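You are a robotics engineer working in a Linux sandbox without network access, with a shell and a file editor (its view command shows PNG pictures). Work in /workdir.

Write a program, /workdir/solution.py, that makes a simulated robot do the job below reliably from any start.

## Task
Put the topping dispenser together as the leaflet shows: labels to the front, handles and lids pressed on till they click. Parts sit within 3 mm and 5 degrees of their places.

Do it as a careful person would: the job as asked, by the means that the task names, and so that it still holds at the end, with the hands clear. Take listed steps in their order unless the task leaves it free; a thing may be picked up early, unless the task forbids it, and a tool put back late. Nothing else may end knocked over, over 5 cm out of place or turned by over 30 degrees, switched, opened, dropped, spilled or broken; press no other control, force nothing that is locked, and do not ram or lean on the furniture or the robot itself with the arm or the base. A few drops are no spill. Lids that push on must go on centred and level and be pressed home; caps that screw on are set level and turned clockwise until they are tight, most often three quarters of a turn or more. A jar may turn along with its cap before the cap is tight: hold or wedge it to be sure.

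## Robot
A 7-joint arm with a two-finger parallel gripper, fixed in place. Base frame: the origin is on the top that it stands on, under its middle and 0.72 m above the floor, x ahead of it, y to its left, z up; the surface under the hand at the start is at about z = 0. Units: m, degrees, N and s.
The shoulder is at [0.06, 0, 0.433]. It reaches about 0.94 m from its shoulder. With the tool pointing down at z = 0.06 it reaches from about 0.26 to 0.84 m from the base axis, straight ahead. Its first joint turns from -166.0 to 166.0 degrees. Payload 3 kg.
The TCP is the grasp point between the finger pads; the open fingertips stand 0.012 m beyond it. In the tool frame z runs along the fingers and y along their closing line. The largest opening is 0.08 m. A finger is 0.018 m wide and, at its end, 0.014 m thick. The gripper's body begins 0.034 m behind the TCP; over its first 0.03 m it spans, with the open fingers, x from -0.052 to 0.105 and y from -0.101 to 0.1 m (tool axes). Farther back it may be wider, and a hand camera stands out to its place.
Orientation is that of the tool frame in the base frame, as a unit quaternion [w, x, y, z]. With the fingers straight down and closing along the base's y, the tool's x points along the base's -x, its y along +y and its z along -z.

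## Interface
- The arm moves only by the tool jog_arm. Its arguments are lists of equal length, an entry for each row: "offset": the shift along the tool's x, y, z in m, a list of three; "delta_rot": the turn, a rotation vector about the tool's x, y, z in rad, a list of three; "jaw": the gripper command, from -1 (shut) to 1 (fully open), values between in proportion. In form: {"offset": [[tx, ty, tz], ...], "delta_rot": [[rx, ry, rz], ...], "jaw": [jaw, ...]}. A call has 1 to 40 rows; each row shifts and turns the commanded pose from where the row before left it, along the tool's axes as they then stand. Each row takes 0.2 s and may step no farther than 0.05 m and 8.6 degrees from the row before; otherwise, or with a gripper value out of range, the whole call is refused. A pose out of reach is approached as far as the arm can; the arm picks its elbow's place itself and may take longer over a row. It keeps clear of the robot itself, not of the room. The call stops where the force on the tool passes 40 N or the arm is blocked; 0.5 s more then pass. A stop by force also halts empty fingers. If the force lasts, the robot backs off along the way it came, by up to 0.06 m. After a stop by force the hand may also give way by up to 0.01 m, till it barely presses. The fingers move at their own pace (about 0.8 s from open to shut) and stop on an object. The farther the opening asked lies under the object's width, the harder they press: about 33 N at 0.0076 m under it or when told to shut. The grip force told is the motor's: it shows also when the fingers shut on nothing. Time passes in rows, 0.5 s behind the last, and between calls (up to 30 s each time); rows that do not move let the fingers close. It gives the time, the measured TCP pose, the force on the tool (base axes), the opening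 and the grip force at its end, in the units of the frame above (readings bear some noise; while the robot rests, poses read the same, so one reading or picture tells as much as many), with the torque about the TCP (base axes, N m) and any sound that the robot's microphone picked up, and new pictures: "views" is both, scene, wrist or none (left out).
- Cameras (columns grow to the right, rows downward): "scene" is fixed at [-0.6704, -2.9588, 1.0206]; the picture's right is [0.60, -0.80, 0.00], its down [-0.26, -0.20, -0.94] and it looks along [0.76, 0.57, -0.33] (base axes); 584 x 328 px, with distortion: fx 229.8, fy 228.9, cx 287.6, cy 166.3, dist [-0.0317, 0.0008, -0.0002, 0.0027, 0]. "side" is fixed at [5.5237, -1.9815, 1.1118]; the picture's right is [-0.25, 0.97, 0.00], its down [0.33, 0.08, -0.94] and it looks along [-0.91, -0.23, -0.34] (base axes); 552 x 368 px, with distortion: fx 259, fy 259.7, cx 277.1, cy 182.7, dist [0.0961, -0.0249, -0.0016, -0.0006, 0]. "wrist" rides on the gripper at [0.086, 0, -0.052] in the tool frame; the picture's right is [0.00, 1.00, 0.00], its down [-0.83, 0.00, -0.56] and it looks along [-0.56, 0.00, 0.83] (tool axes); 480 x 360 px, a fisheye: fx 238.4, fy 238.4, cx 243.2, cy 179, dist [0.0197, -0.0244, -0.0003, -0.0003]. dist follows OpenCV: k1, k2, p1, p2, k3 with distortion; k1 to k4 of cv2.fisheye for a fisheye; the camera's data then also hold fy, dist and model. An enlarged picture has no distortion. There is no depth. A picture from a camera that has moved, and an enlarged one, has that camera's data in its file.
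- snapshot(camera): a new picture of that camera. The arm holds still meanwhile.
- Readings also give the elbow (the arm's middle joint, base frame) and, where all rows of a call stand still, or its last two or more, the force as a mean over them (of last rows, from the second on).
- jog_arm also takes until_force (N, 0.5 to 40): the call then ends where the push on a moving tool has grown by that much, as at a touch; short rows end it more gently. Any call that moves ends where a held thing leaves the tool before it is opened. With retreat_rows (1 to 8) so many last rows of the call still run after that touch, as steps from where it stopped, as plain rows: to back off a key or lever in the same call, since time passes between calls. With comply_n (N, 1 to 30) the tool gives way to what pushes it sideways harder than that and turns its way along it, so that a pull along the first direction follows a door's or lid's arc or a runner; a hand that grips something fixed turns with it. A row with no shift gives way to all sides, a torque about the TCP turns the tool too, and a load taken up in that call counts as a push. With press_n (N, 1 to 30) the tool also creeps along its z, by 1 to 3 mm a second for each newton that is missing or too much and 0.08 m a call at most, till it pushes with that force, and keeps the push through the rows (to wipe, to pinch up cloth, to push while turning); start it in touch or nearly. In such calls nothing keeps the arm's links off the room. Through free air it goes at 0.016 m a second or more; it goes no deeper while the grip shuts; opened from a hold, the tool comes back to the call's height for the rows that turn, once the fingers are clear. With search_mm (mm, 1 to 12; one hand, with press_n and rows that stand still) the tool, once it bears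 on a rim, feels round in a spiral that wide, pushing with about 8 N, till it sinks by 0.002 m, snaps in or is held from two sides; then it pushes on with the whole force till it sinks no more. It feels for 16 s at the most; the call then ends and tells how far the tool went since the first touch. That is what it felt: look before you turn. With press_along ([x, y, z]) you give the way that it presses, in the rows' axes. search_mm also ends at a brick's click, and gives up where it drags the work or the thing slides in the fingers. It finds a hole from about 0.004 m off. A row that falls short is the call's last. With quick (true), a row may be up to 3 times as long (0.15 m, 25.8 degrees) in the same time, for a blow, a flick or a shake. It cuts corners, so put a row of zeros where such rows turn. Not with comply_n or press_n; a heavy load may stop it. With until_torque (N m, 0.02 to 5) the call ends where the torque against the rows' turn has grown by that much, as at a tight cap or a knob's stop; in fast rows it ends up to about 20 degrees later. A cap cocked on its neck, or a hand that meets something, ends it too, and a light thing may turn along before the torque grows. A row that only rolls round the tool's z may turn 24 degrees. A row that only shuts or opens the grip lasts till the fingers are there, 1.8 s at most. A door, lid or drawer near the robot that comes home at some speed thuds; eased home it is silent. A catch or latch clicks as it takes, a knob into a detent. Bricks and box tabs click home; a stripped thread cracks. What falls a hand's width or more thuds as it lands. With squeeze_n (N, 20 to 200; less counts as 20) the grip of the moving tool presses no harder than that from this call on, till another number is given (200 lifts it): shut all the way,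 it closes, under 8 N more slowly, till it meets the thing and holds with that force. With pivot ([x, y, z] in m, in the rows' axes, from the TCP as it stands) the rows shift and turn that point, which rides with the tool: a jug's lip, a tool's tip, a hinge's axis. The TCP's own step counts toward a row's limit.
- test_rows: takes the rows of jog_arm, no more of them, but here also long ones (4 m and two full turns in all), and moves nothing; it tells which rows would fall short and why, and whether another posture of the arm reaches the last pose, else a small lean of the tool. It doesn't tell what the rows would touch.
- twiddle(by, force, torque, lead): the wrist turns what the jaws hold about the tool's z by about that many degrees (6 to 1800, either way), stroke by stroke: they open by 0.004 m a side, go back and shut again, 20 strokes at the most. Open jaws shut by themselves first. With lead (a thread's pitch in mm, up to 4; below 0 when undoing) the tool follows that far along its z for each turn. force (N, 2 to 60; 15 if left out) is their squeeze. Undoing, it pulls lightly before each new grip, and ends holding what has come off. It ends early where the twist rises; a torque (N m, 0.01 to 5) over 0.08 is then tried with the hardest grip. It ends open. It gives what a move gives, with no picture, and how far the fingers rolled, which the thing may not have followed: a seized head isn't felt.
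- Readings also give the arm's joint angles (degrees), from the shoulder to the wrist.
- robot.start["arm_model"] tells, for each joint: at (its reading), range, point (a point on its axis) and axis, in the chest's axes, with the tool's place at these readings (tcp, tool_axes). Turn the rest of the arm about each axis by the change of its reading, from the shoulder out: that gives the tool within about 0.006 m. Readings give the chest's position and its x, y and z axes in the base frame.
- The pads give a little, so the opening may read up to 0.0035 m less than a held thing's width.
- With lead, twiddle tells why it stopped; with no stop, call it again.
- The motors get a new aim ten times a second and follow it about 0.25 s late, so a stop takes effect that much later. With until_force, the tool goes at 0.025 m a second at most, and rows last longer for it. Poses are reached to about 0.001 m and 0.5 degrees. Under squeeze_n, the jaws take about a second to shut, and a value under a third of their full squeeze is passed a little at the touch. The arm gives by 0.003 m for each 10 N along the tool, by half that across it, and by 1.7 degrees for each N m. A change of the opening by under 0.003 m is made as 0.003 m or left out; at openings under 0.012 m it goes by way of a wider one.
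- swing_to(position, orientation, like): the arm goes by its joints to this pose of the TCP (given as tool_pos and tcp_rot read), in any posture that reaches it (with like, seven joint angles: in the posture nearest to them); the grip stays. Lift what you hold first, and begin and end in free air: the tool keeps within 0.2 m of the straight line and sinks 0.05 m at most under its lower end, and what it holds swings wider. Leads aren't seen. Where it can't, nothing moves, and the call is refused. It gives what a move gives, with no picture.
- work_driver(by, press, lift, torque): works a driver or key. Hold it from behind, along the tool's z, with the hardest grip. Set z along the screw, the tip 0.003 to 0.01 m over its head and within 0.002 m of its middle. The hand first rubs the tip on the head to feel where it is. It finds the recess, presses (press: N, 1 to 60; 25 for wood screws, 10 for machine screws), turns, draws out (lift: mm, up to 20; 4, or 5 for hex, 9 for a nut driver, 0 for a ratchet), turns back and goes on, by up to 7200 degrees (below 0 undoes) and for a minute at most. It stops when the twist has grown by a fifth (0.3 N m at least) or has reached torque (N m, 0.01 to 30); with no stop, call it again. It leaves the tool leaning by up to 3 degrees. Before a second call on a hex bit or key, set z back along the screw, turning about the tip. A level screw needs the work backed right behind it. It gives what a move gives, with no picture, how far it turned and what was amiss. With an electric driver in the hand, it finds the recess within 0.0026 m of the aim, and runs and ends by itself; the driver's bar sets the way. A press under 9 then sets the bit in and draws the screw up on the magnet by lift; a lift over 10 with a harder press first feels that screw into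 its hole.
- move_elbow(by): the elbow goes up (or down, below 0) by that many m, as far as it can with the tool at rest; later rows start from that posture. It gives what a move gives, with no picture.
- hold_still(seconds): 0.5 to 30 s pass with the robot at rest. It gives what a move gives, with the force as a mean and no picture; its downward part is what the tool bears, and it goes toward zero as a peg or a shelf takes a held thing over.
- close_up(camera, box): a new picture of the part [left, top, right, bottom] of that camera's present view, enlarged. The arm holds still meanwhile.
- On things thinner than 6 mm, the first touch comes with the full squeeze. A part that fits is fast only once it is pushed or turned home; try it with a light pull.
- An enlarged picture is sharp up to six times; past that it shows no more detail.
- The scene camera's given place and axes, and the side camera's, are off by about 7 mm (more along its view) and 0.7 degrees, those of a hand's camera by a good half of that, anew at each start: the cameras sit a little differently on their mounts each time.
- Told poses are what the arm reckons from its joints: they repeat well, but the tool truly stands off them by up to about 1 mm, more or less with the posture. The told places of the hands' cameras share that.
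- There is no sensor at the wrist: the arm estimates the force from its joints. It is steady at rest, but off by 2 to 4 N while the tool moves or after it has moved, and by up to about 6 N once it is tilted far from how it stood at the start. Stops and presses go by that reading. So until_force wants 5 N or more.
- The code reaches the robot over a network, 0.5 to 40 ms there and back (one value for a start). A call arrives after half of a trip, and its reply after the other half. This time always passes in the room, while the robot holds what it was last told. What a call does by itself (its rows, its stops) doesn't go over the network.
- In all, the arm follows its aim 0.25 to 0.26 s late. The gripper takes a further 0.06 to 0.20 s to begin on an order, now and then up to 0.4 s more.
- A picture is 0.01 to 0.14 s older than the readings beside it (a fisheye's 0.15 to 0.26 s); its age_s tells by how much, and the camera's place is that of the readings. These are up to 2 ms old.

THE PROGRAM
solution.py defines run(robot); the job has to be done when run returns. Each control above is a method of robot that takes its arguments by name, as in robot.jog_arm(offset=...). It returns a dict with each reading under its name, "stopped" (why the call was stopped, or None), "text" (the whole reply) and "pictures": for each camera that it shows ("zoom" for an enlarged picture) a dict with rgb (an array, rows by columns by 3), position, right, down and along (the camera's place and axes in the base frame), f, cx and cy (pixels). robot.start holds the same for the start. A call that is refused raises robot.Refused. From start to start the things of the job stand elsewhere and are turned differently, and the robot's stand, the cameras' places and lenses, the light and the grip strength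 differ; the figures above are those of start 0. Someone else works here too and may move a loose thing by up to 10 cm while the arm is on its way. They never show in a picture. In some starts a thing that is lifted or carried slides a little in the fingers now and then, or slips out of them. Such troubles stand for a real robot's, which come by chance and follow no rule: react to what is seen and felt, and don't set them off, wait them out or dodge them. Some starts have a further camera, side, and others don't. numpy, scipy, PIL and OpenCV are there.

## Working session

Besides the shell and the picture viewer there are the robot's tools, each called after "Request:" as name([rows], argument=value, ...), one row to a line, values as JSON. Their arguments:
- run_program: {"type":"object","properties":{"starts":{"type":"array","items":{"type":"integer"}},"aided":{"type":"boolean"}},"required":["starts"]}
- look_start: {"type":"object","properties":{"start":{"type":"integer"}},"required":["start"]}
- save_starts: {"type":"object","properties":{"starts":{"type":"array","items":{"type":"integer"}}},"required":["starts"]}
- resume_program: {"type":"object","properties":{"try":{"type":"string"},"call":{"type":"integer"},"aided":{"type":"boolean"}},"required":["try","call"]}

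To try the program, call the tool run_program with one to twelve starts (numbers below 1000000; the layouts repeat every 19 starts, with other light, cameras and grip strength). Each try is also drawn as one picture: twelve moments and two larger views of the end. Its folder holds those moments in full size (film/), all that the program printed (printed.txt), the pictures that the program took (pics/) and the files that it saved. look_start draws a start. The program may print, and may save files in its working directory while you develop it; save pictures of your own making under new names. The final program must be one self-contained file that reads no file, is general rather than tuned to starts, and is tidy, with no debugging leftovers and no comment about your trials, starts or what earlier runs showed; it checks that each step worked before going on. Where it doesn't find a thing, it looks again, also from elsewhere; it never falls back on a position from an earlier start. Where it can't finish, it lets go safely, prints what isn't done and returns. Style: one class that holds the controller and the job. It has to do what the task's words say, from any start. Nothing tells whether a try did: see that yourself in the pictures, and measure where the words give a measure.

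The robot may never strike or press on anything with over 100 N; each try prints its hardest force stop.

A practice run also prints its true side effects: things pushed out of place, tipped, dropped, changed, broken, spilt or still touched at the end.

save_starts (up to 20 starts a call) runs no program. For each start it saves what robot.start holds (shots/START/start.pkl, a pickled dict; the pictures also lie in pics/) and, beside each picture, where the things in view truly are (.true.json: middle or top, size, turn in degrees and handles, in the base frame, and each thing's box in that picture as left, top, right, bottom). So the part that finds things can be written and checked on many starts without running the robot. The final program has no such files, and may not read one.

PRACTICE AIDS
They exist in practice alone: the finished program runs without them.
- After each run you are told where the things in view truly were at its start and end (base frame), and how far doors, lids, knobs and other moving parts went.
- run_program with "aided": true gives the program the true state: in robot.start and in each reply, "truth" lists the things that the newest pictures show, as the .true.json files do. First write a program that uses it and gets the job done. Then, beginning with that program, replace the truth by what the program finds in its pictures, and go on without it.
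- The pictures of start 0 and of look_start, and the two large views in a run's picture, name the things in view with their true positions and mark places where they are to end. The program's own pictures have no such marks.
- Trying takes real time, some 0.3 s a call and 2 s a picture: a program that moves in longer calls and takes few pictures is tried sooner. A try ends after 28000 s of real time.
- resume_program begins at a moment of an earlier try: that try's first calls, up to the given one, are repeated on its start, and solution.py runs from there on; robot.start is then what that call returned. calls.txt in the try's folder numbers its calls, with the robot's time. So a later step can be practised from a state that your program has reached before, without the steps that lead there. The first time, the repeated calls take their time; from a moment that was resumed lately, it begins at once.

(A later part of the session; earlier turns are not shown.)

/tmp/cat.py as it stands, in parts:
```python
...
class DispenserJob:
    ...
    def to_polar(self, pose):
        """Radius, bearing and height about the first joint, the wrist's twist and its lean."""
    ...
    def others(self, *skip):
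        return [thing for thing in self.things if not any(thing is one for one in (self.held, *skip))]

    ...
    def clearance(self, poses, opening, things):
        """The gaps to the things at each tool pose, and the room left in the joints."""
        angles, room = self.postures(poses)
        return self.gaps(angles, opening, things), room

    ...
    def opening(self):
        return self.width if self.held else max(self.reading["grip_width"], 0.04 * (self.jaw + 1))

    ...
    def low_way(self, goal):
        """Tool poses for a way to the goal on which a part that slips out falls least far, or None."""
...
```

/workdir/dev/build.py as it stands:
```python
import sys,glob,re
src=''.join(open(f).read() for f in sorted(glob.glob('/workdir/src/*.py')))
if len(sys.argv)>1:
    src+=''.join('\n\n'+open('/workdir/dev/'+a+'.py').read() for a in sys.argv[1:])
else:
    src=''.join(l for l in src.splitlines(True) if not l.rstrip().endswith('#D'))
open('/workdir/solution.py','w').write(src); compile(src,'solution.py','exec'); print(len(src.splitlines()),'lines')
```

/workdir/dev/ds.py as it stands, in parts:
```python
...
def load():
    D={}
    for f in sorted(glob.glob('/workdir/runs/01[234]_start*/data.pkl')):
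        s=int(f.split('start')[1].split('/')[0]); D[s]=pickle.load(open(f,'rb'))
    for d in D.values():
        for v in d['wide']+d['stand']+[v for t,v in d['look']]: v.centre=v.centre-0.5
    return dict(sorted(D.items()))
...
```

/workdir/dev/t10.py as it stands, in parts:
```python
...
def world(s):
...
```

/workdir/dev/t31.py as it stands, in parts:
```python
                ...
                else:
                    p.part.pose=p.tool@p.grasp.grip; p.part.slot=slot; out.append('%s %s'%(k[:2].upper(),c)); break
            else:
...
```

```bash
cd /workdir/dev && export OMP_NUM_THREADS=1 && sed -e 's/^                if w is None: c=.*/                if w is None:\n                    c="NONE"; import pickle; j.robot=None; pickle.dump((vars(j)|{"rounds":None},goal),open("\/tmp\/st%d.pkl"%s,"wb")); sys.exit()/' t31.py > /tmp/t31b.py && cp /tmp/t31b.py t31b.py && python3 t31b.py 1 && cat > t40.py <<'E'
from t10 import *
st,goal=pickle.load(open('/tmp/st%s.pkl'%sys.argv[1],'rb'))
j=world(0); vars(j).update(st); j.robot=SimpleNamespace(test_rows=lambda **k:{'text':''})
old=j.snag
def snag(way):
    g,room=j.clearance(way,j.opening(),j.others()[1:]); names=[t.kind for t in j.others()[1:]]
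    S=np.linalg.inv(j.stand.pose)
    for p,gg,r in list(zip(way,g,room))[-22:]: print((S@p)[:3,3]*1000,j.to_polar(p)[3:],names[gg.argmin()],round(gg.min()*1000,1),round(r))
    sys.exit()
j.snag=snag; j.low_way(goal)
E
python3 t40.py 1
```

```text
[ -0.84 -77.22 160.1 ] [-40.85  -8.48  19.75] chute 19.7 42
[  2.67 -74.18 169.27] [-42.87  -8.77  19.74] chute 18.4 40
[  6.19 -71.13 178.44] [-44.88  -9.06  19.72] chute 14.9 38
[ 11.31 -66.31 178.44] [-47.78  -9.47  19.72] chute 10.9 36
[ 16.44 -61.49 178.44] [-50.66  -9.88  19.7 ] chute 9.5 34
[ 21.72 -56.94 185.31] [-53.56 -10.29  19.7 ] chute 14.6 32
[ 26.99 -52.4  192.19] [-56.44 -10.7   19.67] chute 15.6 29
[ 27.09 -45.75 193.33] [-59.08 -11.07  19.69] chute 15.4 29
[ 27.18 -39.1  194.48] [-61.71 -11.45  19.68] chute 14.9 28
[ 27.27 -32.45 195.63] [-64.34 -11.82  19.64] chute 14.0 27
[ 27.87 -25.92 195.63] [-66.98 -12.2   19.65] chute 11.9 27
[ 28.47 -19.38 195.63] [-69.61 -12.57  19.64] chute 11.0 26
[ 29.07 -12.85 195.63] [-72.23 -12.94  19.61] chute 10.6 26
[ 33.73  -4.84 195.63] [-76.41 -13.53  19.62] chute 10.5 24
[ 38.4    3.16 195.63] [-80.53 -14.12  19.57] chute 10.4 22
[ 43.55  10.56 195.63] [-84.71 -14.71  19.58] chute 10.3 20
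[ 48.71  17.95 195.63] [-88.83 -15.3   19.53] chute 10.2 18
[ 48.71  17.95 183.47] [-88.83 -15.3   19.53] chute -2.0 19
[ 48.71  17.95 171.31] [-88.83 -15.3   19.53] chute -14.1 20
[ 48.71  17.95 159.15] [-88.83 -15.3   19.53] chute -26.3 21
[ 48.71  17.95 146.99] [-88.83 -15.3   19.53] chute -29.7 23
[ 48.71  17.95 134.83] [-88.83 -15.3   19.53] chute -29.7 25
```

```bash
cd /workdir/dev && export OMP_NUM_THREADS=1 && sed -i 's/p.part.pose=p.tool@p.grasp.grip; p.part.slot=slot/p.part.pose=j.goal(k,slot); p.part.slot=slot/' t31.py && (timeout 560 python3 t31.py 0 1 2 3 4 5 6 7 8 > /tmp/h.txt 2>&1 &); timeout 560 python3 t31.py 9 10 11 12 13 14 15 16 17 18 > /tmp/c.txt 2>&1; sleep 3; cat /tmp/h.txt /tmp/c.txt | cut -d'|' -f3- | sed 's/| HO.*LI//'
```

```text
 WH 34:12/18 c132 | mv-wh 35:6/11 c109 | WH 26:13/18 c63 | mv-ha 40:7/11 c126 | HA 31:8/11 | mv-ha 38:4/7 c119 | HA 43:13/13  56:18/27 16s 0.3
 WH 37:13/18 c64 | mv-ho 18:2/3 | WH 38:11/18 | mv-ha 38:6/9 c124 | HA 28:7/11 | mv-ha 35:5/7 c108 | HA 20:11/12  29:20/27 12s 0.3
 WH 36:12/18 | mv-wh 8:2/3 c75 | WH 45:12/18 | mv-ha 36:3/7 c129 | HA 32:11/13 | mv-ha 33:2/3 c126 | HA 55:13/15  48:13/27 12s 0.2
 WH 20:15/18 | mv-ho 36:5/10 | WH 35:10/18 | mv-ha 48:2/2 c104 | HA 31:8/12 | mv-ha 47:2/7 c109 | HA 23:8/12  91:13/27 12s 0.3
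 WH 38:13/18 | mv-wh 61:13/15 c110 | WH 50:12/18 | mv-ha 50:9/12 c137 | HA 46:18/18 | mv-ho 14:2/3 | mv-ha 37:6/11 c106 | HA 50:12/15  40:19/27 14s 0.4
 WH 29:17/18 c69 | mv-wh 37:6/9 c134 | WH 48:15/18 c60 | mv-ha 40:3/6 c115 | HA 13:8/11 | mv-ha 40:2/6 c111 | HA 22:5/11  41:19/27 13s 0.3
 WH 46:13/18 c69 | mv-wh 17:3/4 c102 | WH 29:16/18 c62 | mv-ha 44:2/2 c139 | HA 53:15/18 c64 | mv-ha 60:2/3 c104 | HA 62:16/18 | mv-ho 12:2/3 c96  57:11/27 12s 0.2
 WH 52:7/18 c63 | mv-wh 41:4/7 c126 | WH 32:13/18 | mv-ha 35:2/5 c124 | HA 49:9/11 | mv-ha 42:6/7 c108 | HA 59:9/13  44:19/27 13s 0.3
 WH 46:8/18 c83 | mv-wh 32:4/4 c116 | WH 30:14/18 c67 | mv-ha 25:3/4 c102 | HA 19:5/11 | mv-ha 35:2/4 c98 | HA 18:5/11  70:27/27 12s 0.3
 WH 33:11/18 | WH 36:13/18 | mv-ha 24:2/3 c107 | HA 53:11/14 | mv-ha 44:6/7 c127 | HA 56:15/19  47:17/27 11s 0.3
 WH 31:12/18 | WH 34:13/18 | mv-ha 41:8/13 c111 | HA 18:9/11 | mv-ha 30:7/11 c135 | HA 27:11/11  58:8/27 11s 0.3
 WH 32:12/18 | mv-ho 39:4/7 | WH 33:13/18 | mv-ha 30:2/2 c102 | HA 26:8/12 | mv-ha 50:2/3 c112 | HA 42:11/12  47:21/27 13s 0.3
 WH 30:13/18 | WH 38:12/18 | mv-ha 48:7/11 c118 | HA 41:16/18 | mv-ha 35:3/7 c120 | HA 28:10/11  50:14/27 11s 0.3
 WH 44:13/18 | WH 38:14/18 | mv-ha 35:6/8 c117 | HA 16:7/11 | mv-ha 41:4/7 c129 | HA 24:6/11  53:21/27 11s 0.3
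 mv-wh 35:6/10 c100 | WH 39:8/18 | mv-wh 26:5/11 c129 | WH 55:12/18 | mv-ha 33:4/6 c116 | HA 23:9/11 | mv-ho 30:2/3 | mv-ha 43:5/7 c104 | HA 25:9/12  65:6/27 16s 0.3
 mv-wh 31:7/7 c75 | WH 30:13/18 | mv-wh 38:2/3 c78 | WH 39:14/18 | mv-ha 27:2/3 c111 | HA 24:10/11 | mv-ha 34:3/9 c115 | HA 25:9/11  55:11/27 13s 0.2
 WH 44:14/18 | WH 27:16/18 | mv-ha 29:5/7 c121 | HA 39:8/12 | mv-ha 46:6/13 c122 | HA 25:8/12  51:11/27 12s 0.3
 WH 29:15/18 | mv-ho 31:6/7 | WH 32:15/18 | mv-ha 38:5/7 c108 | HA 20:8/11 | mv-ha 19:4/5 c120 | HA 22:10/12  44:20/27 13s 0.3
 WH 43:11/18 c104 | WH 37:13/18 c99 | mv-ha 18:2/3 c174 | HA 42:16/18 c103 | mv-ha 36:5/8 c136 | HA 32:11/12  51:13/27 14s 0.3
```

```bash
cd /workdir && python3 dev/build.py dbg && python3 -m pyflakes solution.py 2>/dev/null | head
```

```text
1805 lines
```

Request:
run_program(starts=[0,1,4,6,7,8,15,16,17,18], aided=true)

```text
start 0: the program ran to its end; ended at 853 s after 470 calls; force stops 0; side effects: none; picture: runs/024_start0/film.png
truly, at the start (base frame, m): dispenser stand middle [0.334, -0.171, 0.053], turned 163.0 degrees; chute middle [0.182, -0.323, 0.042], turned -76.0 degrees; paddle wheel middle [0.359, -0.392, 0.018], turned 141.0 degrees; green hopper middle [0.567, -0.022, 0.048], turned -47.0 degrees; chute middle [0.449, 0.022, 0.042], turned -31.0 degrees; paddle wheel middle [0.632, -0.099, 0.018], turned 178.0 degrees; orange hopper middle [0.123, -0.181, 0.048], turned -33.0 degrees; dispenser handle middle [0.503, -0.26, 0.01], turned 46.0 degrees; hopper lid middle [0.221, -0.448, 0.013], turned 50.0 degrees; dispenser handle middle [0.538, -0.209, 0.01], turned -93.0 degrees; hopper lid middle [0.677, 0.063, 0.013], turned 9.0 degrees
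truly, at the end (base frame, m): dispenser stand middle [0.334, -0.171, 0.053], turned 163.0 degrees; chute middle [0.285, -0.159, 0.119], turned -17.0 degrees; paddle wheel middle [0.287, -0.152, 0.13], turned 163.0 degrees; green hopper middle [0.381, -0.188, 0.199], turned 163.0 degrees; chute middle [0.381, -0.189, 0.119], turned -17.0 degrees; paddle wheel middle [0.383, -0.181, 0.13], turned 163.0 degrees; orange hopper middle [0.285, -0.159, 0.199], turned 162.0 degrees; dispenser handle middle [0.298, -0.117, 0.13], turned -17.0 degrees; hopper lid middle [0.285, -0.159, 0.252], turned 72.0 degrees; dispenser handle middle [0.394, -0.147, 0.13], turned 163.0 degrees; hopper lid middle [0.381, -0.188, 0.252], turned 163.0 degrees
truly, parts that move: breakfast box left inner wall turns from 90 (shut) to 0 (open) degrees: 0 at the start, 0 to 0 on the way, 0 at the end; breakfast box left wall top turns from 90 (shut) to 0 (open) degrees: 0 at the start, 0 to 0 on the way, 0 at the end; breakfast box left outer wall turns from 90 (shut) to 0 (open) degrees: -0 at the start, -0 to -0 on the way, -0 at the end; breakfast box left front ear turns from 90 (shut) to 0 (open) degrees: -0 at the start, -0 to -0 on the way, -0 at the end; breakfast box left back ear turns from 90 (shut) to 0 (open) degrees: 0 at the start, 0 to 0 on the way, 0 at the end; breakfast box left lid wing turns from 90 (shut) to 0 (open) degrees: 0 at the start, 0 to 0 on the way, 0 at the end
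The dispenser is put together.

start 1: the program ran to its end; ended at 1058 s after 498 calls; force stops 0; side effects: none; picture: runs/024_start1/film.png
truly, at the start (base frame, m): dispenser stand middle [0.273, -0.189, 0.053], turned 138.0 degrees; chute middle [0.376, -0.079, 0.042], turned -3.0 degrees; paddle wheel middle [0.305, -0.395, 0.018], turned 88.0 degrees; green hopper middle [0.519, -0.067, 0.048], turned 102.0 degrees; chute middle [0.444, -0.023, 0.042], turned 133.0 degrees; paddle wheel middle [0.564, -0.146, 0.018], turned 134.0 degrees; orange hopper middle [0.084, -0.263, 0.048], turned -92.0 degrees; dispenser handle middle [0.467, -0.161, 0.01], turned 125.0 degrees; hopper lid middle [0.212, -0.337, 0.013], turned 60.0 degrees; dispenser handle middle [0.468, -0.251, 0.01], turned 44.0 degrees; hopper lid middle [0.647, 0.069, 0.013], turned 37.0 degrees
truly, at the end (base frame, m): dispenser stand middle [0.273, -0.189, 0.053], turned 138.0 degrees; chute middle [0.317, -0.023, 0.028], turned -24.0 degrees; paddle wheel middle [0.305, -0.395, 0.018], turned 88.0 degrees; green hopper middle [0.519, -0.067, 0.048], turned 102.0 degrees; chute middle [0.233, -0.158, 0.119], turned -42.0 degrees; paddle wheel middle [0.564, -0.146, 0.018], turned 134.0 degrees; orange hopper middle [0.084, -0.263, 0.048], turned -92.0 degrees; dispenser handle middle [0.467, -0.161, 0.01], turned 125.0 degrees; hopper lid middle [0.212, -0.337, 0.013], turned 60.0 degrees; dispenser handle middle [0.468, -0.251, 0.01], turned 44.0 degrees; hopper lid middle [0.647, 0.069, 0.013], turned 37.0 degrees; leaflet middle [0.361, 0.242, 0.133], turned 59.0 degrees
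truly, parts that move: breakfast box left inner wall turns from 90 (shut) to 0 (open) degrees: 0 at the start, 0 to 0 on the way, 0 at the end; breakfast box left wall top turns from 90 (shut) to 0 (open) degrees: 0 at the start, 0 to 0 on the way, 0 at the end; breakfast box left outer wall turns from 90 (shut) to 0 (open) degrees: -0 at the start, -0 to -0 on the way, -0 at the end; breakfast box left front ear turns from 90 (shut) to 0 (open) degrees: -0 at the start, -0 to -0 on the way, -0 at the end; breakfast box left back ear turns from 90 (shut) to 0 (open) degrees: 0 at the start, 0 to 0 on the way, 0 at the end
Stopped: the fingers missed the chute
Not fitted: left chute, left wheel, right wheel, left handle, right handle, left hopper, right hopper, left lid, right lid

start 4: the program ran to its end; ended at 950 s after 513 calls; force stops 0; side effects: none; picture: runs/024_start4/film.png
truly, at the start (base frame, m): dispenser stand middle [0.373, 0.285, 0.053], turned -99.0 degrees; chute middle [0.409, -0.041, 0.042], turned 93.0 degrees; paddle wheel middle [0.536, 0.029, 0.018], turned 144.0 degrees; green hopper middle [0.396, 0.496, 0.048], turned -40.0 degrees; chute middle [0.537, 0.195, 0.042], turned -174.0 degrees; paddle wheel middle [0.532, 0.429, 0.018], turned -174.0 degrees; orange hopper middle [0.436, 0.05, 0.048], turned 118.0 degrees; dispenser handle middle [0.427, 0.129, 0.01], turned 86.0 degrees; hopper lid middle [0.487, 0.542, 0.013], turned 101.0 degrees; leaflet middle [0.094, 0.463, 0.133], turned 98.0 degrees
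truly, at the end (base frame, m): dispenser stand middle [0.373, 0.285, 0.053], turned -99.0 degrees; chute middle [0.384, 0.334, 0.119], turned 81.0 degrees; green hopper middle [0.384, 0.334, 0.199], turned -99.0 degrees; chute middle [0.369, 0.235, 0.119], turned 81.0 degrees; paddle wheel middle [0.377, 0.335, 0.13], turned -99.0 degrees; orange hopper middle [0.369, 0.235, 0.199], turned -99.0 degrees; hopper lid middle [0.369, 0.235, 0.252], turned -99.0 degrees; dispenser handle middle [0.326, 0.242, 0.13], turned -99.0 degrees; hopper lid middle [0.384, 0.334, 0.252], turned 171.0 degrees; leaflet middle [0.094, 0.463, 0.133], turned 98.0 degrees
truly, parts that move: breakfast box left inner wall turns from 90 (shut) to 0 (open) degrees: 0 at the start, 0 to 0 on the way, 0 at the end; breakfast box left outer wall turns from 90 (shut) to 0 (open) degrees: -0 at the start, -0 to -0 on the way, -0 at the end; breakfast box left front ear turns from 90 (shut) to 0 (open) degrees: -0 at the start, -0 to -0 on the way, -0 at the end; breakfast box left back ear turns from 90 (shut) to 0 (open) degrees: 0 at the start, 0 to 0 on the way, 0 at the end
The dispenser is put together.

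start 6: the program ran to its end; ended at 1034 s after 575 calls; force stops 0; side effects: none; picture: runs/024_start6/film.png
truly, at the start (base frame, m): dispenser stand middle [0.378, -0.001, 0.053], turned -133.0 degrees; chute middle [0.254, -0.282, 0.042], turned -74.0 degrees; paddle wheel middle [0.389, -0.301, 0.018], turned 99.0 degrees; green hopper middle [0.576, 0.063, 0.048], turned 48.0 degrees; chute middle [0.454, -0.114, 0.042], turned -105.0 degrees; paddle wheel middle [0.578, -0.044, 0.018], turned 153.0 degrees; orange hopper middle [0.225, -0.107, 0.048], turned -105.0 degrees; dispenser handle middle [0.475, -0.247, 0.01], turned 27.0 degrees; hopper lid middle [0.33, -0.378, 0.013], turned 31.0 degrees; dispenser handle middle [0.536, -0.184, 0.01], turned -114.0 degrees; hopper lid middle [0.793, 0.062, 0.013], turned 61.0 degrees; leaflet middle [0.369, 0.307, 0.133], turned 53.0 degrees
truly, at the end (base frame, m): dispenser stand middle [0.378, -0.001, 0.053], turned -133.0 degrees; chute middle [0.347, -0.04, 0.119], turned -133.0 degrees; paddle wheel middle [0.341, -0.035, 0.13], turned -133.0 degrees; green hopper middle [0.576, 0.063, 0.048], turned 48.0 degrees; chute middle [0.414, 0.034, 0.119], turned 47.0 degrees; paddle wheel middle [0.409, 0.039, 0.13], turned -133.0 degrees; orange hopper middle [0.225, -0.107, 0.048], turned -105.0 degrees; dispenser handle middle [0.382, 0.064, 0.13], turned 47.0 degrees; hopper lid middle [0.33, -0.378, 0.013], turned 31.0 degrees; dispenser handle middle [0.315, -0.011, 0.13], turned -133.0 degrees; hopper lid middle [0.793, 0.062, 0.013], turned 61.0 degrees
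truly, parts that move: breakfast box left inner wall turns from 90 (shut) to 0 (open) degrees: 0 at the start, 0 to 0 on the way, 0 at the end; breakfast box left wall top turns from 90 (shut) to 0 (open) degrees: 0 at the start, 0 to 0 on the way, 0 at the end; breakfast box left front ear turns from 90 (shut) to 0 (open) degrees: -0 at the start, -0 to -0 on the way, -0 at the end; breakfast box left outer wall turns from 90 (shut) to 0 (open) degrees: -0 at the start, -0 to -0 on the way, -0 at the end
Stopped: the hand can't get down to the hopper
Not fitted: left hopper, right hopper, left lid, right lid

start 7: the program ran to its end; ended at 823 s after 453 calls; force stops 0; side effects: none; picture: runs/024_start7/film.png
truly, at the start (base frame, m): dispenser stand middle [0.264, 0.259, 0.053], turned -102.0 degrees; chute middle [0.46, 0.236, 0.042], turned -174.0 degrees; paddle wheel middle [0.455, 0.043, 0.018], turned -162.0 degrees; green hopper middle [0.239, 0.535, 0.048], turned 69.0 degrees; chute middle [0.354, 0.442, 0.042], turned 162.0 degrees; paddle wheel middle [0.495, 0.489, 0.018], turned -161.0 degrees; orange hopper middle [0.34, 0.018, 0.048], turned -152.0 degrees; dispenser handle middle [0.385, 0.17, 0.01], turned 97.0 degrees; hopper lid middle [0.472, -0.058, 0.013], turned 70.0 degrees; dispenser handle middle [0.49, 0.326, 0.01], turned 95.0 degrees; hopper lid middle [0.446, 0.591, 0.013], turned 95.0 degrees
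truly, at the end (base frame, m): dispenser stand middle [0.264, 0.259, 0.053], turned -102.0 degrees; chute middle [0.257, 0.21, 0.119], turned 78.0 degrees; paddle wheel middle [0.27, 0.308, 0.13], turned -102.0 degrees; green hopper middle [0.278, 0.307, 0.199], turned -102.0 degrees; chute middle [0.278, 0.307, 0.119], turned -102.0 degrees; paddle wheel middle [0.25, 0.212, 0.13], turned -101.0 degrees; orange hopper middle [0.258, 0.21, 0.199], turned -102.0 degrees; dispenser handle middle [0.234, 0.316, 0.13], turned 78.0 degrees; hopper lid middle [0.258, 0.21, 0.252], turned 168.0 degrees; dispenser handle middle [0.215, 0.219, 0.13], turned 79.0 degrees; hopper lid middle [0.278, 0.307, 0.252], turned -12.0 degrees; leaflet middle [0.041, 0.52, 0.133], turned 85.0 degrees
truly, parts that move: breakfast box left inner wall turns from 90 (shut) to 0 (open) degrees: 0 at the start, 0 to 0 on the way, 0 at the end; breakfast box left wall top turns from 90 (shut) to 0 (open) degrees: 0 at the start, 0 to 0 on the way, 0 at the end; breakfast box left back ear turns from 90 (shut) to 0 (open) degrees: 0 at the start, 0 to 0 on the way, 0 at the end; breakfast box left outer wall turns from 90 (shut) to 0 (open) degrees: -0 at the start, -0 to -0 on the way, -0 at the end; breakfast box left front ear turns from 90 (shut) to 0 (open) degrees: -0 at the start, -0 to -0 on the way, -0 at the end
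The dispenser is put together.

start 8: the program ran to its end; ended at 820 s after 460 calls; force stops 0; side effects: none; picture: runs/024_start8/film.png
truly, at the start (base frame, m): dispenser stand middle [0.309, 0.514, 0.053], turned 1.0 degrees; chute middle [0.312, 0.179, 0.042], turned 109.0 degrees; paddle wheel middle [0.497, 0.053, 0.018], turned 176.0 degrees; green hopper middle [0.465, 0.576, 0.048], turned 1.0 degrees; chute middle [0.339, 0.365, 0.042], turned 125.0 degrees; paddle wheel middle [0.468, 0.363, 0.018], turned -146.0 degrees; orange hopper middle [0.37, 0.064, 0.048], turned 43.0 degrees; dispenser handle middle [0.42, 0.15, 0.01], turned 82.0 degrees; hopper lid middle [0.362, -0.037, 0.013], turned -33.0 degrees; dispenser handle middle [0.477, 0.167, 0.01], turned 60.0 degrees; hopper lid middle [0.491, 0.5, 0.013], turned 98.0 degrees; leaflet middle [0.061, 0.458, 0.133], turned 93.0 degrees; apple juice pack middle [0.245, 0.695, 0.016], turned 174.0 degrees
truly, at the end (base frame, m): dispenser stand middle [0.309, 0.514, 0.053], turned 1.0 degrees; chute middle [0.359, 0.519, 0.119], turned 2.0 degrees; paddle wheel middle [0.359, 0.512, 0.13], turned 2.0 degrees; green hopper middle [0.258, 0.516, 0.199], turned 2.0 degrees; chute middle [0.258, 0.516, 0.119], turned -178.0 degrees; orange hopper middle [0.359, 0.519, 0.199], turned 1.0 degrees; hopper lid middle [0.258, 0.516, 0.252], turned 2.0 degrees; dispenser handle middle [0.259, 0.475, 0.13], turned -179.0 degrees; hopper lid middle [0.359, 0.519, 0.252], turned 1.0 degrees; leaflet middle [0.061, 0.458, 0.133], turned 93.0 degrees; apple juice pack middle [0.245, 0.695, 0.016], turned 174.0 degrees
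truly, parts that move: breakfast box left inner wall turns from 90 (shut) to 0 (open) degrees: 0 at the start, 0 to 0 on the way, 0 at the end; breakfast box left wall top turns from 90 (shut) to 0 (open) degrees: 0 at the start, 0 to 0 on the way, 0 at the end; breakfast box left front ear turns from 90 (shut) to 0 (open) degrees: -0 at the start, -0 to -0 on the way, -0 at the end; breakfast box left lid wing turns from 90 (shut) to 0 (open) degrees: 0 at the start, 0 to 0 on the way, 0 at the end; breakfast box left back ear turns from 90 (shut) to 0 (open) degrees: 0 at the start, 0 to 0 on the way, 0 at the end; breakfast box left outer wall turns from 90 (shut) to 0 (open) degrees: -0 at the start, -0 to -0 on the way, -0 at the end
The dispenser is put together.

start 15: the program ran to its end; ended at 850 s after 468 calls; force stops 0; side effects: none; picture: runs/024_start15/film.png
truly, at the start (base frame, m): dispenser stand middle [0.335, 0.208, 0.053], turned 140.0 degrees; chute middle [0.376, 0.037, 0.042], turned -153.0 degrees; paddle wheel middle [0.508, 0.001, 0.018], turned -164.0 degrees; green hopper middle [0.416, 0.434, 0.048], turned 110.0 degrees; chute middle [0.429, 0.545, 0.042], turned -30.0 degrees; paddle wheel middle [0.509, 0.351, 0.018], turned -158.0 degrees; orange hopper middle [0.529, 0.117, 0.048], turned -106.0 degrees; dispenser handle middle [0.52, 0.19, 0.01], turned 136.0 degrees; hopper lid middle [0.435, -0.11, 0.013], turned 127.0 degrees; dispenser handle middle [0.494, 0.254, 0.01], turned 88.0 degrees; hopper lid middle [0.535, 0.614, 0.013], turned -13.0 degrees
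truly, at the end (base frame, m): dispenser stand middle [0.335, 0.208, 0.053], turned 140.0 degrees; chute middle [0.371, 0.173, 0.119], turned 140.0 degrees; green hopper middle [0.371, 0.173, 0.199], turned 139.0 degrees; chute middle [0.295, 0.238, 0.119], turned -41.0 degrees; paddle wheel middle [0.375, 0.178, 0.13], turned 139.0 degrees; orange hopper middle [0.295, 0.238, 0.199], turned 139.0 degrees; dispenser handle middle [0.399, 0.206, 0.13], turned -41.0 degrees; hopper lid middle [0.295, 0.238, 0.252], turned -41.0 degrees; hopper lid middle [0.371, 0.173, 0.252], turned 139.0 degrees
truly, parts that move: breakfast box left inner wall turns from 90 (shut) to 0 (open) degrees: 0 at the start, 0 to 0 on the way, 0 at the end; breakfast box left wall top turns from 90 (shut) to 0 (open) degrees: 0 at the start, 0 to 0 on the way, 0 at the end; breakfast box left outer wall turns from 90 (shut) to 0 (open) degrees: -0 at the start, -0 to -0 on the way, -0 at the end; breakfast box left front ear turns from 90 (shut) to 0 (open) degrees: -0 at the start, -0 to -0 on the way, -0 at the end
The dispenser is put together.

start 16: the program ran to its end; ended at 1231 s after 707 calls; force stops 1, the hardest at 40 N; side effects: none; picture: runs/024_start16/film.png
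truly, at the start (base frame, m): dispenser stand middle [0.276, 0.251, 0.053], turned 178.0 degrees; chute middle [0.273, 0.03, 0.042], turned -175.0 degrees; paddle wheel middle [0.464, 0.019, 0.018], turned -159.0 degrees; green hopper middle [0.316, 0.382, 0.048], turned -49.0 degrees; chute middle [0.447, 0.629, 0.042], turned -49.0 degrees; paddle wheel middle [0.444, 0.405, 0.018], turned 179.0 degrees; orange hopper middle [0.341, 0.12, 0.048], turned -143.0 degrees; dispenser handle middle [0.498, 0.155, 0.01], turned 98.0 degrees; hopper lid middle [0.388, -0.082, 0.013], turned 165.0 degrees; dispenser handle middle [0.474, 0.264, 0.01], turned 42.0 degrees; hopper lid middle [0.487, 0.517, 0.013], turned 92.0 degrees
truly, at the end (base frame, m): dispenser stand middle [0.276, 0.251, 0.053], turned 178.0 degrees; chute middle [0.326, 0.246, 0.119], turned 179.0 degrees; green hopper middle [0.326, 0.246, 0.199], turned 179.0 degrees; chute middle [0.226, 0.25, 0.119], turned 178.0 degrees; paddle wheel middle [0.327, 0.254, 0.13], turned 179.0 degrees; orange hopper middle [0.226, 0.25, 0.199], turned 178.0 degrees; hopper lid middle [0.226, 0.25, 0.252], turned 178.0 degrees; hopper lid middle [0.326, 0.246, 0.252], turned -91.0 degrees
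truly, parts that move: breakfast box left inner wall turns from 90 (shut) to 0 (open) degrees: 0 at the start, 0 to 0 on the way, 0 at the end; breakfast box left front ear turns from 90 (shut) to 0 (open) degrees: -0 at the start, -0 to -0 on the way, -0 at the end; breakfast box left outer wall turns from 90 (shut) to 0 (open) degrees: -0 at the start, -0 to -0 on the way, -0 at the end; breakfast box front wall turns from 90 (shut) to 0 (open) degrees: 0 at the start, 0 to 0 on the way, 0 at the end; breakfast box left lid wing turns from 90 (shut) to 0 (open) degrees: 0 at the start, 0 to 0 on the way, 0 at the end; breakfast box left wall top turns from 90 (shut) to 0 (open) degrees: 0 at the start, 0 to 0 on the way, 0 at the end; breakfast box left back ear turns from 90 (shut) to 0 (open) degrees: 0 at the start, 0 to 0 on the way, 0 at the end
The dispenser is put together.

start 17: the program ran to its end; ended at 817 s after 455 calls; force stops 0; side effects: none; picture: runs/024_start17/film.png
truly, at the start (base frame, m): dispenser stand middle [0.312, 0.263, 0.053], turned 83.0 degrees; chute middle [0.35, 0.079, 0.042], turned 120.0 degrees; paddle wheel middle [0.452, 0.05, 0.018], turned 167.0 degrees; green hopper middle [0.373, 0.462, 0.048], turned -159.0 degrees; chute middle [0.486, 0.665, 0.042], turned -109.0 degrees; paddle wheel middle [0.448, 0.442, 0.018], turned -176.0 degrees; orange hopper middle [0.301, -0.024, 0.048], turned 88.0 degrees; dispenser handle middle [0.457, 0.189, 0.01], turned 83.0 degrees; hopper lid middle [0.529, -0.05, 0.013], turned -141.0 degrees; dispenser handle middle [0.509, 0.382, 0.01], turned 133.0 degrees; hopper lid middle [0.456, 0.564, 0.013], turned 102.0 degrees
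truly, at the end (base frame, m): dispenser stand middle [0.312, 0.263, 0.053], turned 83.0 degrees; chute middle [0.316, 0.314, 0.119], turned 83.0 degrees; paddle wheel middle [0.31, 0.213, 0.13], turned 83.0 degrees; green hopper middle [0.302, 0.214, 0.199], turned 83.0 degrees; chute middle [0.303, 0.214, 0.119], turned -97.0 degrees; paddle wheel middle [0.323, 0.313, 0.13], turned 83.0 degrees; orange hopper middle [0.316, 0.313, 0.199], turned 83.0 degrees; dispenser handle middle [0.346, 0.209, 0.13], turned -97.0 degrees; hopper lid middle [0.302, 0.214, 0.252], turned -97.0 degrees; dispenser handle middle [0.359, 0.308, 0.13], turned -97.0 degrees; hopper lid middle [0.316, 0.313, 0.252], turned 83.0 degrees; leaflet middle [0.074, 0.525, 0.133], turned 93.0 degrees
truly, parts that move: breakfast box left inner wall turns from 90 (shut) to 0 (open) degrees: 0 at the start, 0 to 0 on the way, 0 at the end; breakfast box left wall top turns from 90 (shut) to 0 (open) degrees: 0 at the start, 0 to 0 on the way, 0 at the end; breakfast box left outer wall turns from 90 (shut) to 0 (open) degrees: -0 at the start, -0 to -0 on the way, -0 at the end; breakfast box left front ear turns from 90 (shut) to 0 (open) degrees: -0 at the start, -0 to -0 on the way, -0 at the end
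The dispenser is put together.

start 18: the program ran to its end; ended at 756 s after 498 calls; force stops 0; side effects: none; picture: runs/024_start18/film.png
truly, at the start (base frame, m): dispenser stand middle [0.28, 0.225, 0.053], turned -33.0 degrees; chute middle [0.352, -0.049, 0.042], turned -95.0 degrees; paddle wheel middle [0.43, 0.018, 0.018], turned 171.0 degrees; green hopper middle [0.388, 0.638, 0.048], turned -77.0 degrees; chute middle [0.279, 0.403, 0.042], turned 132.0 degrees; paddle wheel middle [0.376, 0.438, 0.018], turned 163.0 degrees; orange hopper middle [0.292, 0.035, 0.048], turned 68.0 degrees; hopper lid middle [0.457, -0.071, 0.013], turned -80.0 degrees; dispenser handle middle [0.483, 0.376, 0.01], turned -88.0 degrees; hopper lid middle [0.404, 0.555, 0.013], turned 92.0 degrees; leaflet middle [0.044, 0.453, 0.133], turned 90.0 degrees
truly, at the end (base frame, m): dispenser stand middle [0.28, 0.225, 0.053], turned -33.0 degrees; chute middle [0.323, 0.2, 0.119], turned -33.0 degrees; paddle wheel middle [0.32, 0.194, 0.13], turned -33.0 degrees; green hopper middle [0.388, 0.638, 0.048], turned -77.0 degrees; chute middle [0.24, 0.255, 0.119], turned -33.0 degrees; paddle wheel middle [0.236, 0.248, 0.13], turned -33.0 degrees; orange hopper middle [0.292, 0.035, 0.048], turned 68.0 degrees; dispenser handle middle [0.462, 0.112, 0.01], turned 18.0 degrees; hopper lid middle [0.457, -0.071, 0.013], turned -80.0 degrees; dispenser handle middle [0.216, 0.218, 0.13], turned -43.0 degrees; hopper lid middle [0.404, 0.555, 0.013], turned 92.0 degrees; leaflet middle [0.044, 0.453, 0.133], turned 90.0 degrees
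truly, parts that move: breakfast box left inner wall turns from 90 (shut) to 0 (open) degrees: 0 at the start, 0 to 0 on the way, 0 at the end; breakfast box left wall top turns from 90 (shut) to 0 (open) degrees: 0 at the start, 0 to 0 on the way, 0 at the end
Stopped: the arm can't get there
Not fitted: right handle, left hopper, right hopper, left lid, right lid
```

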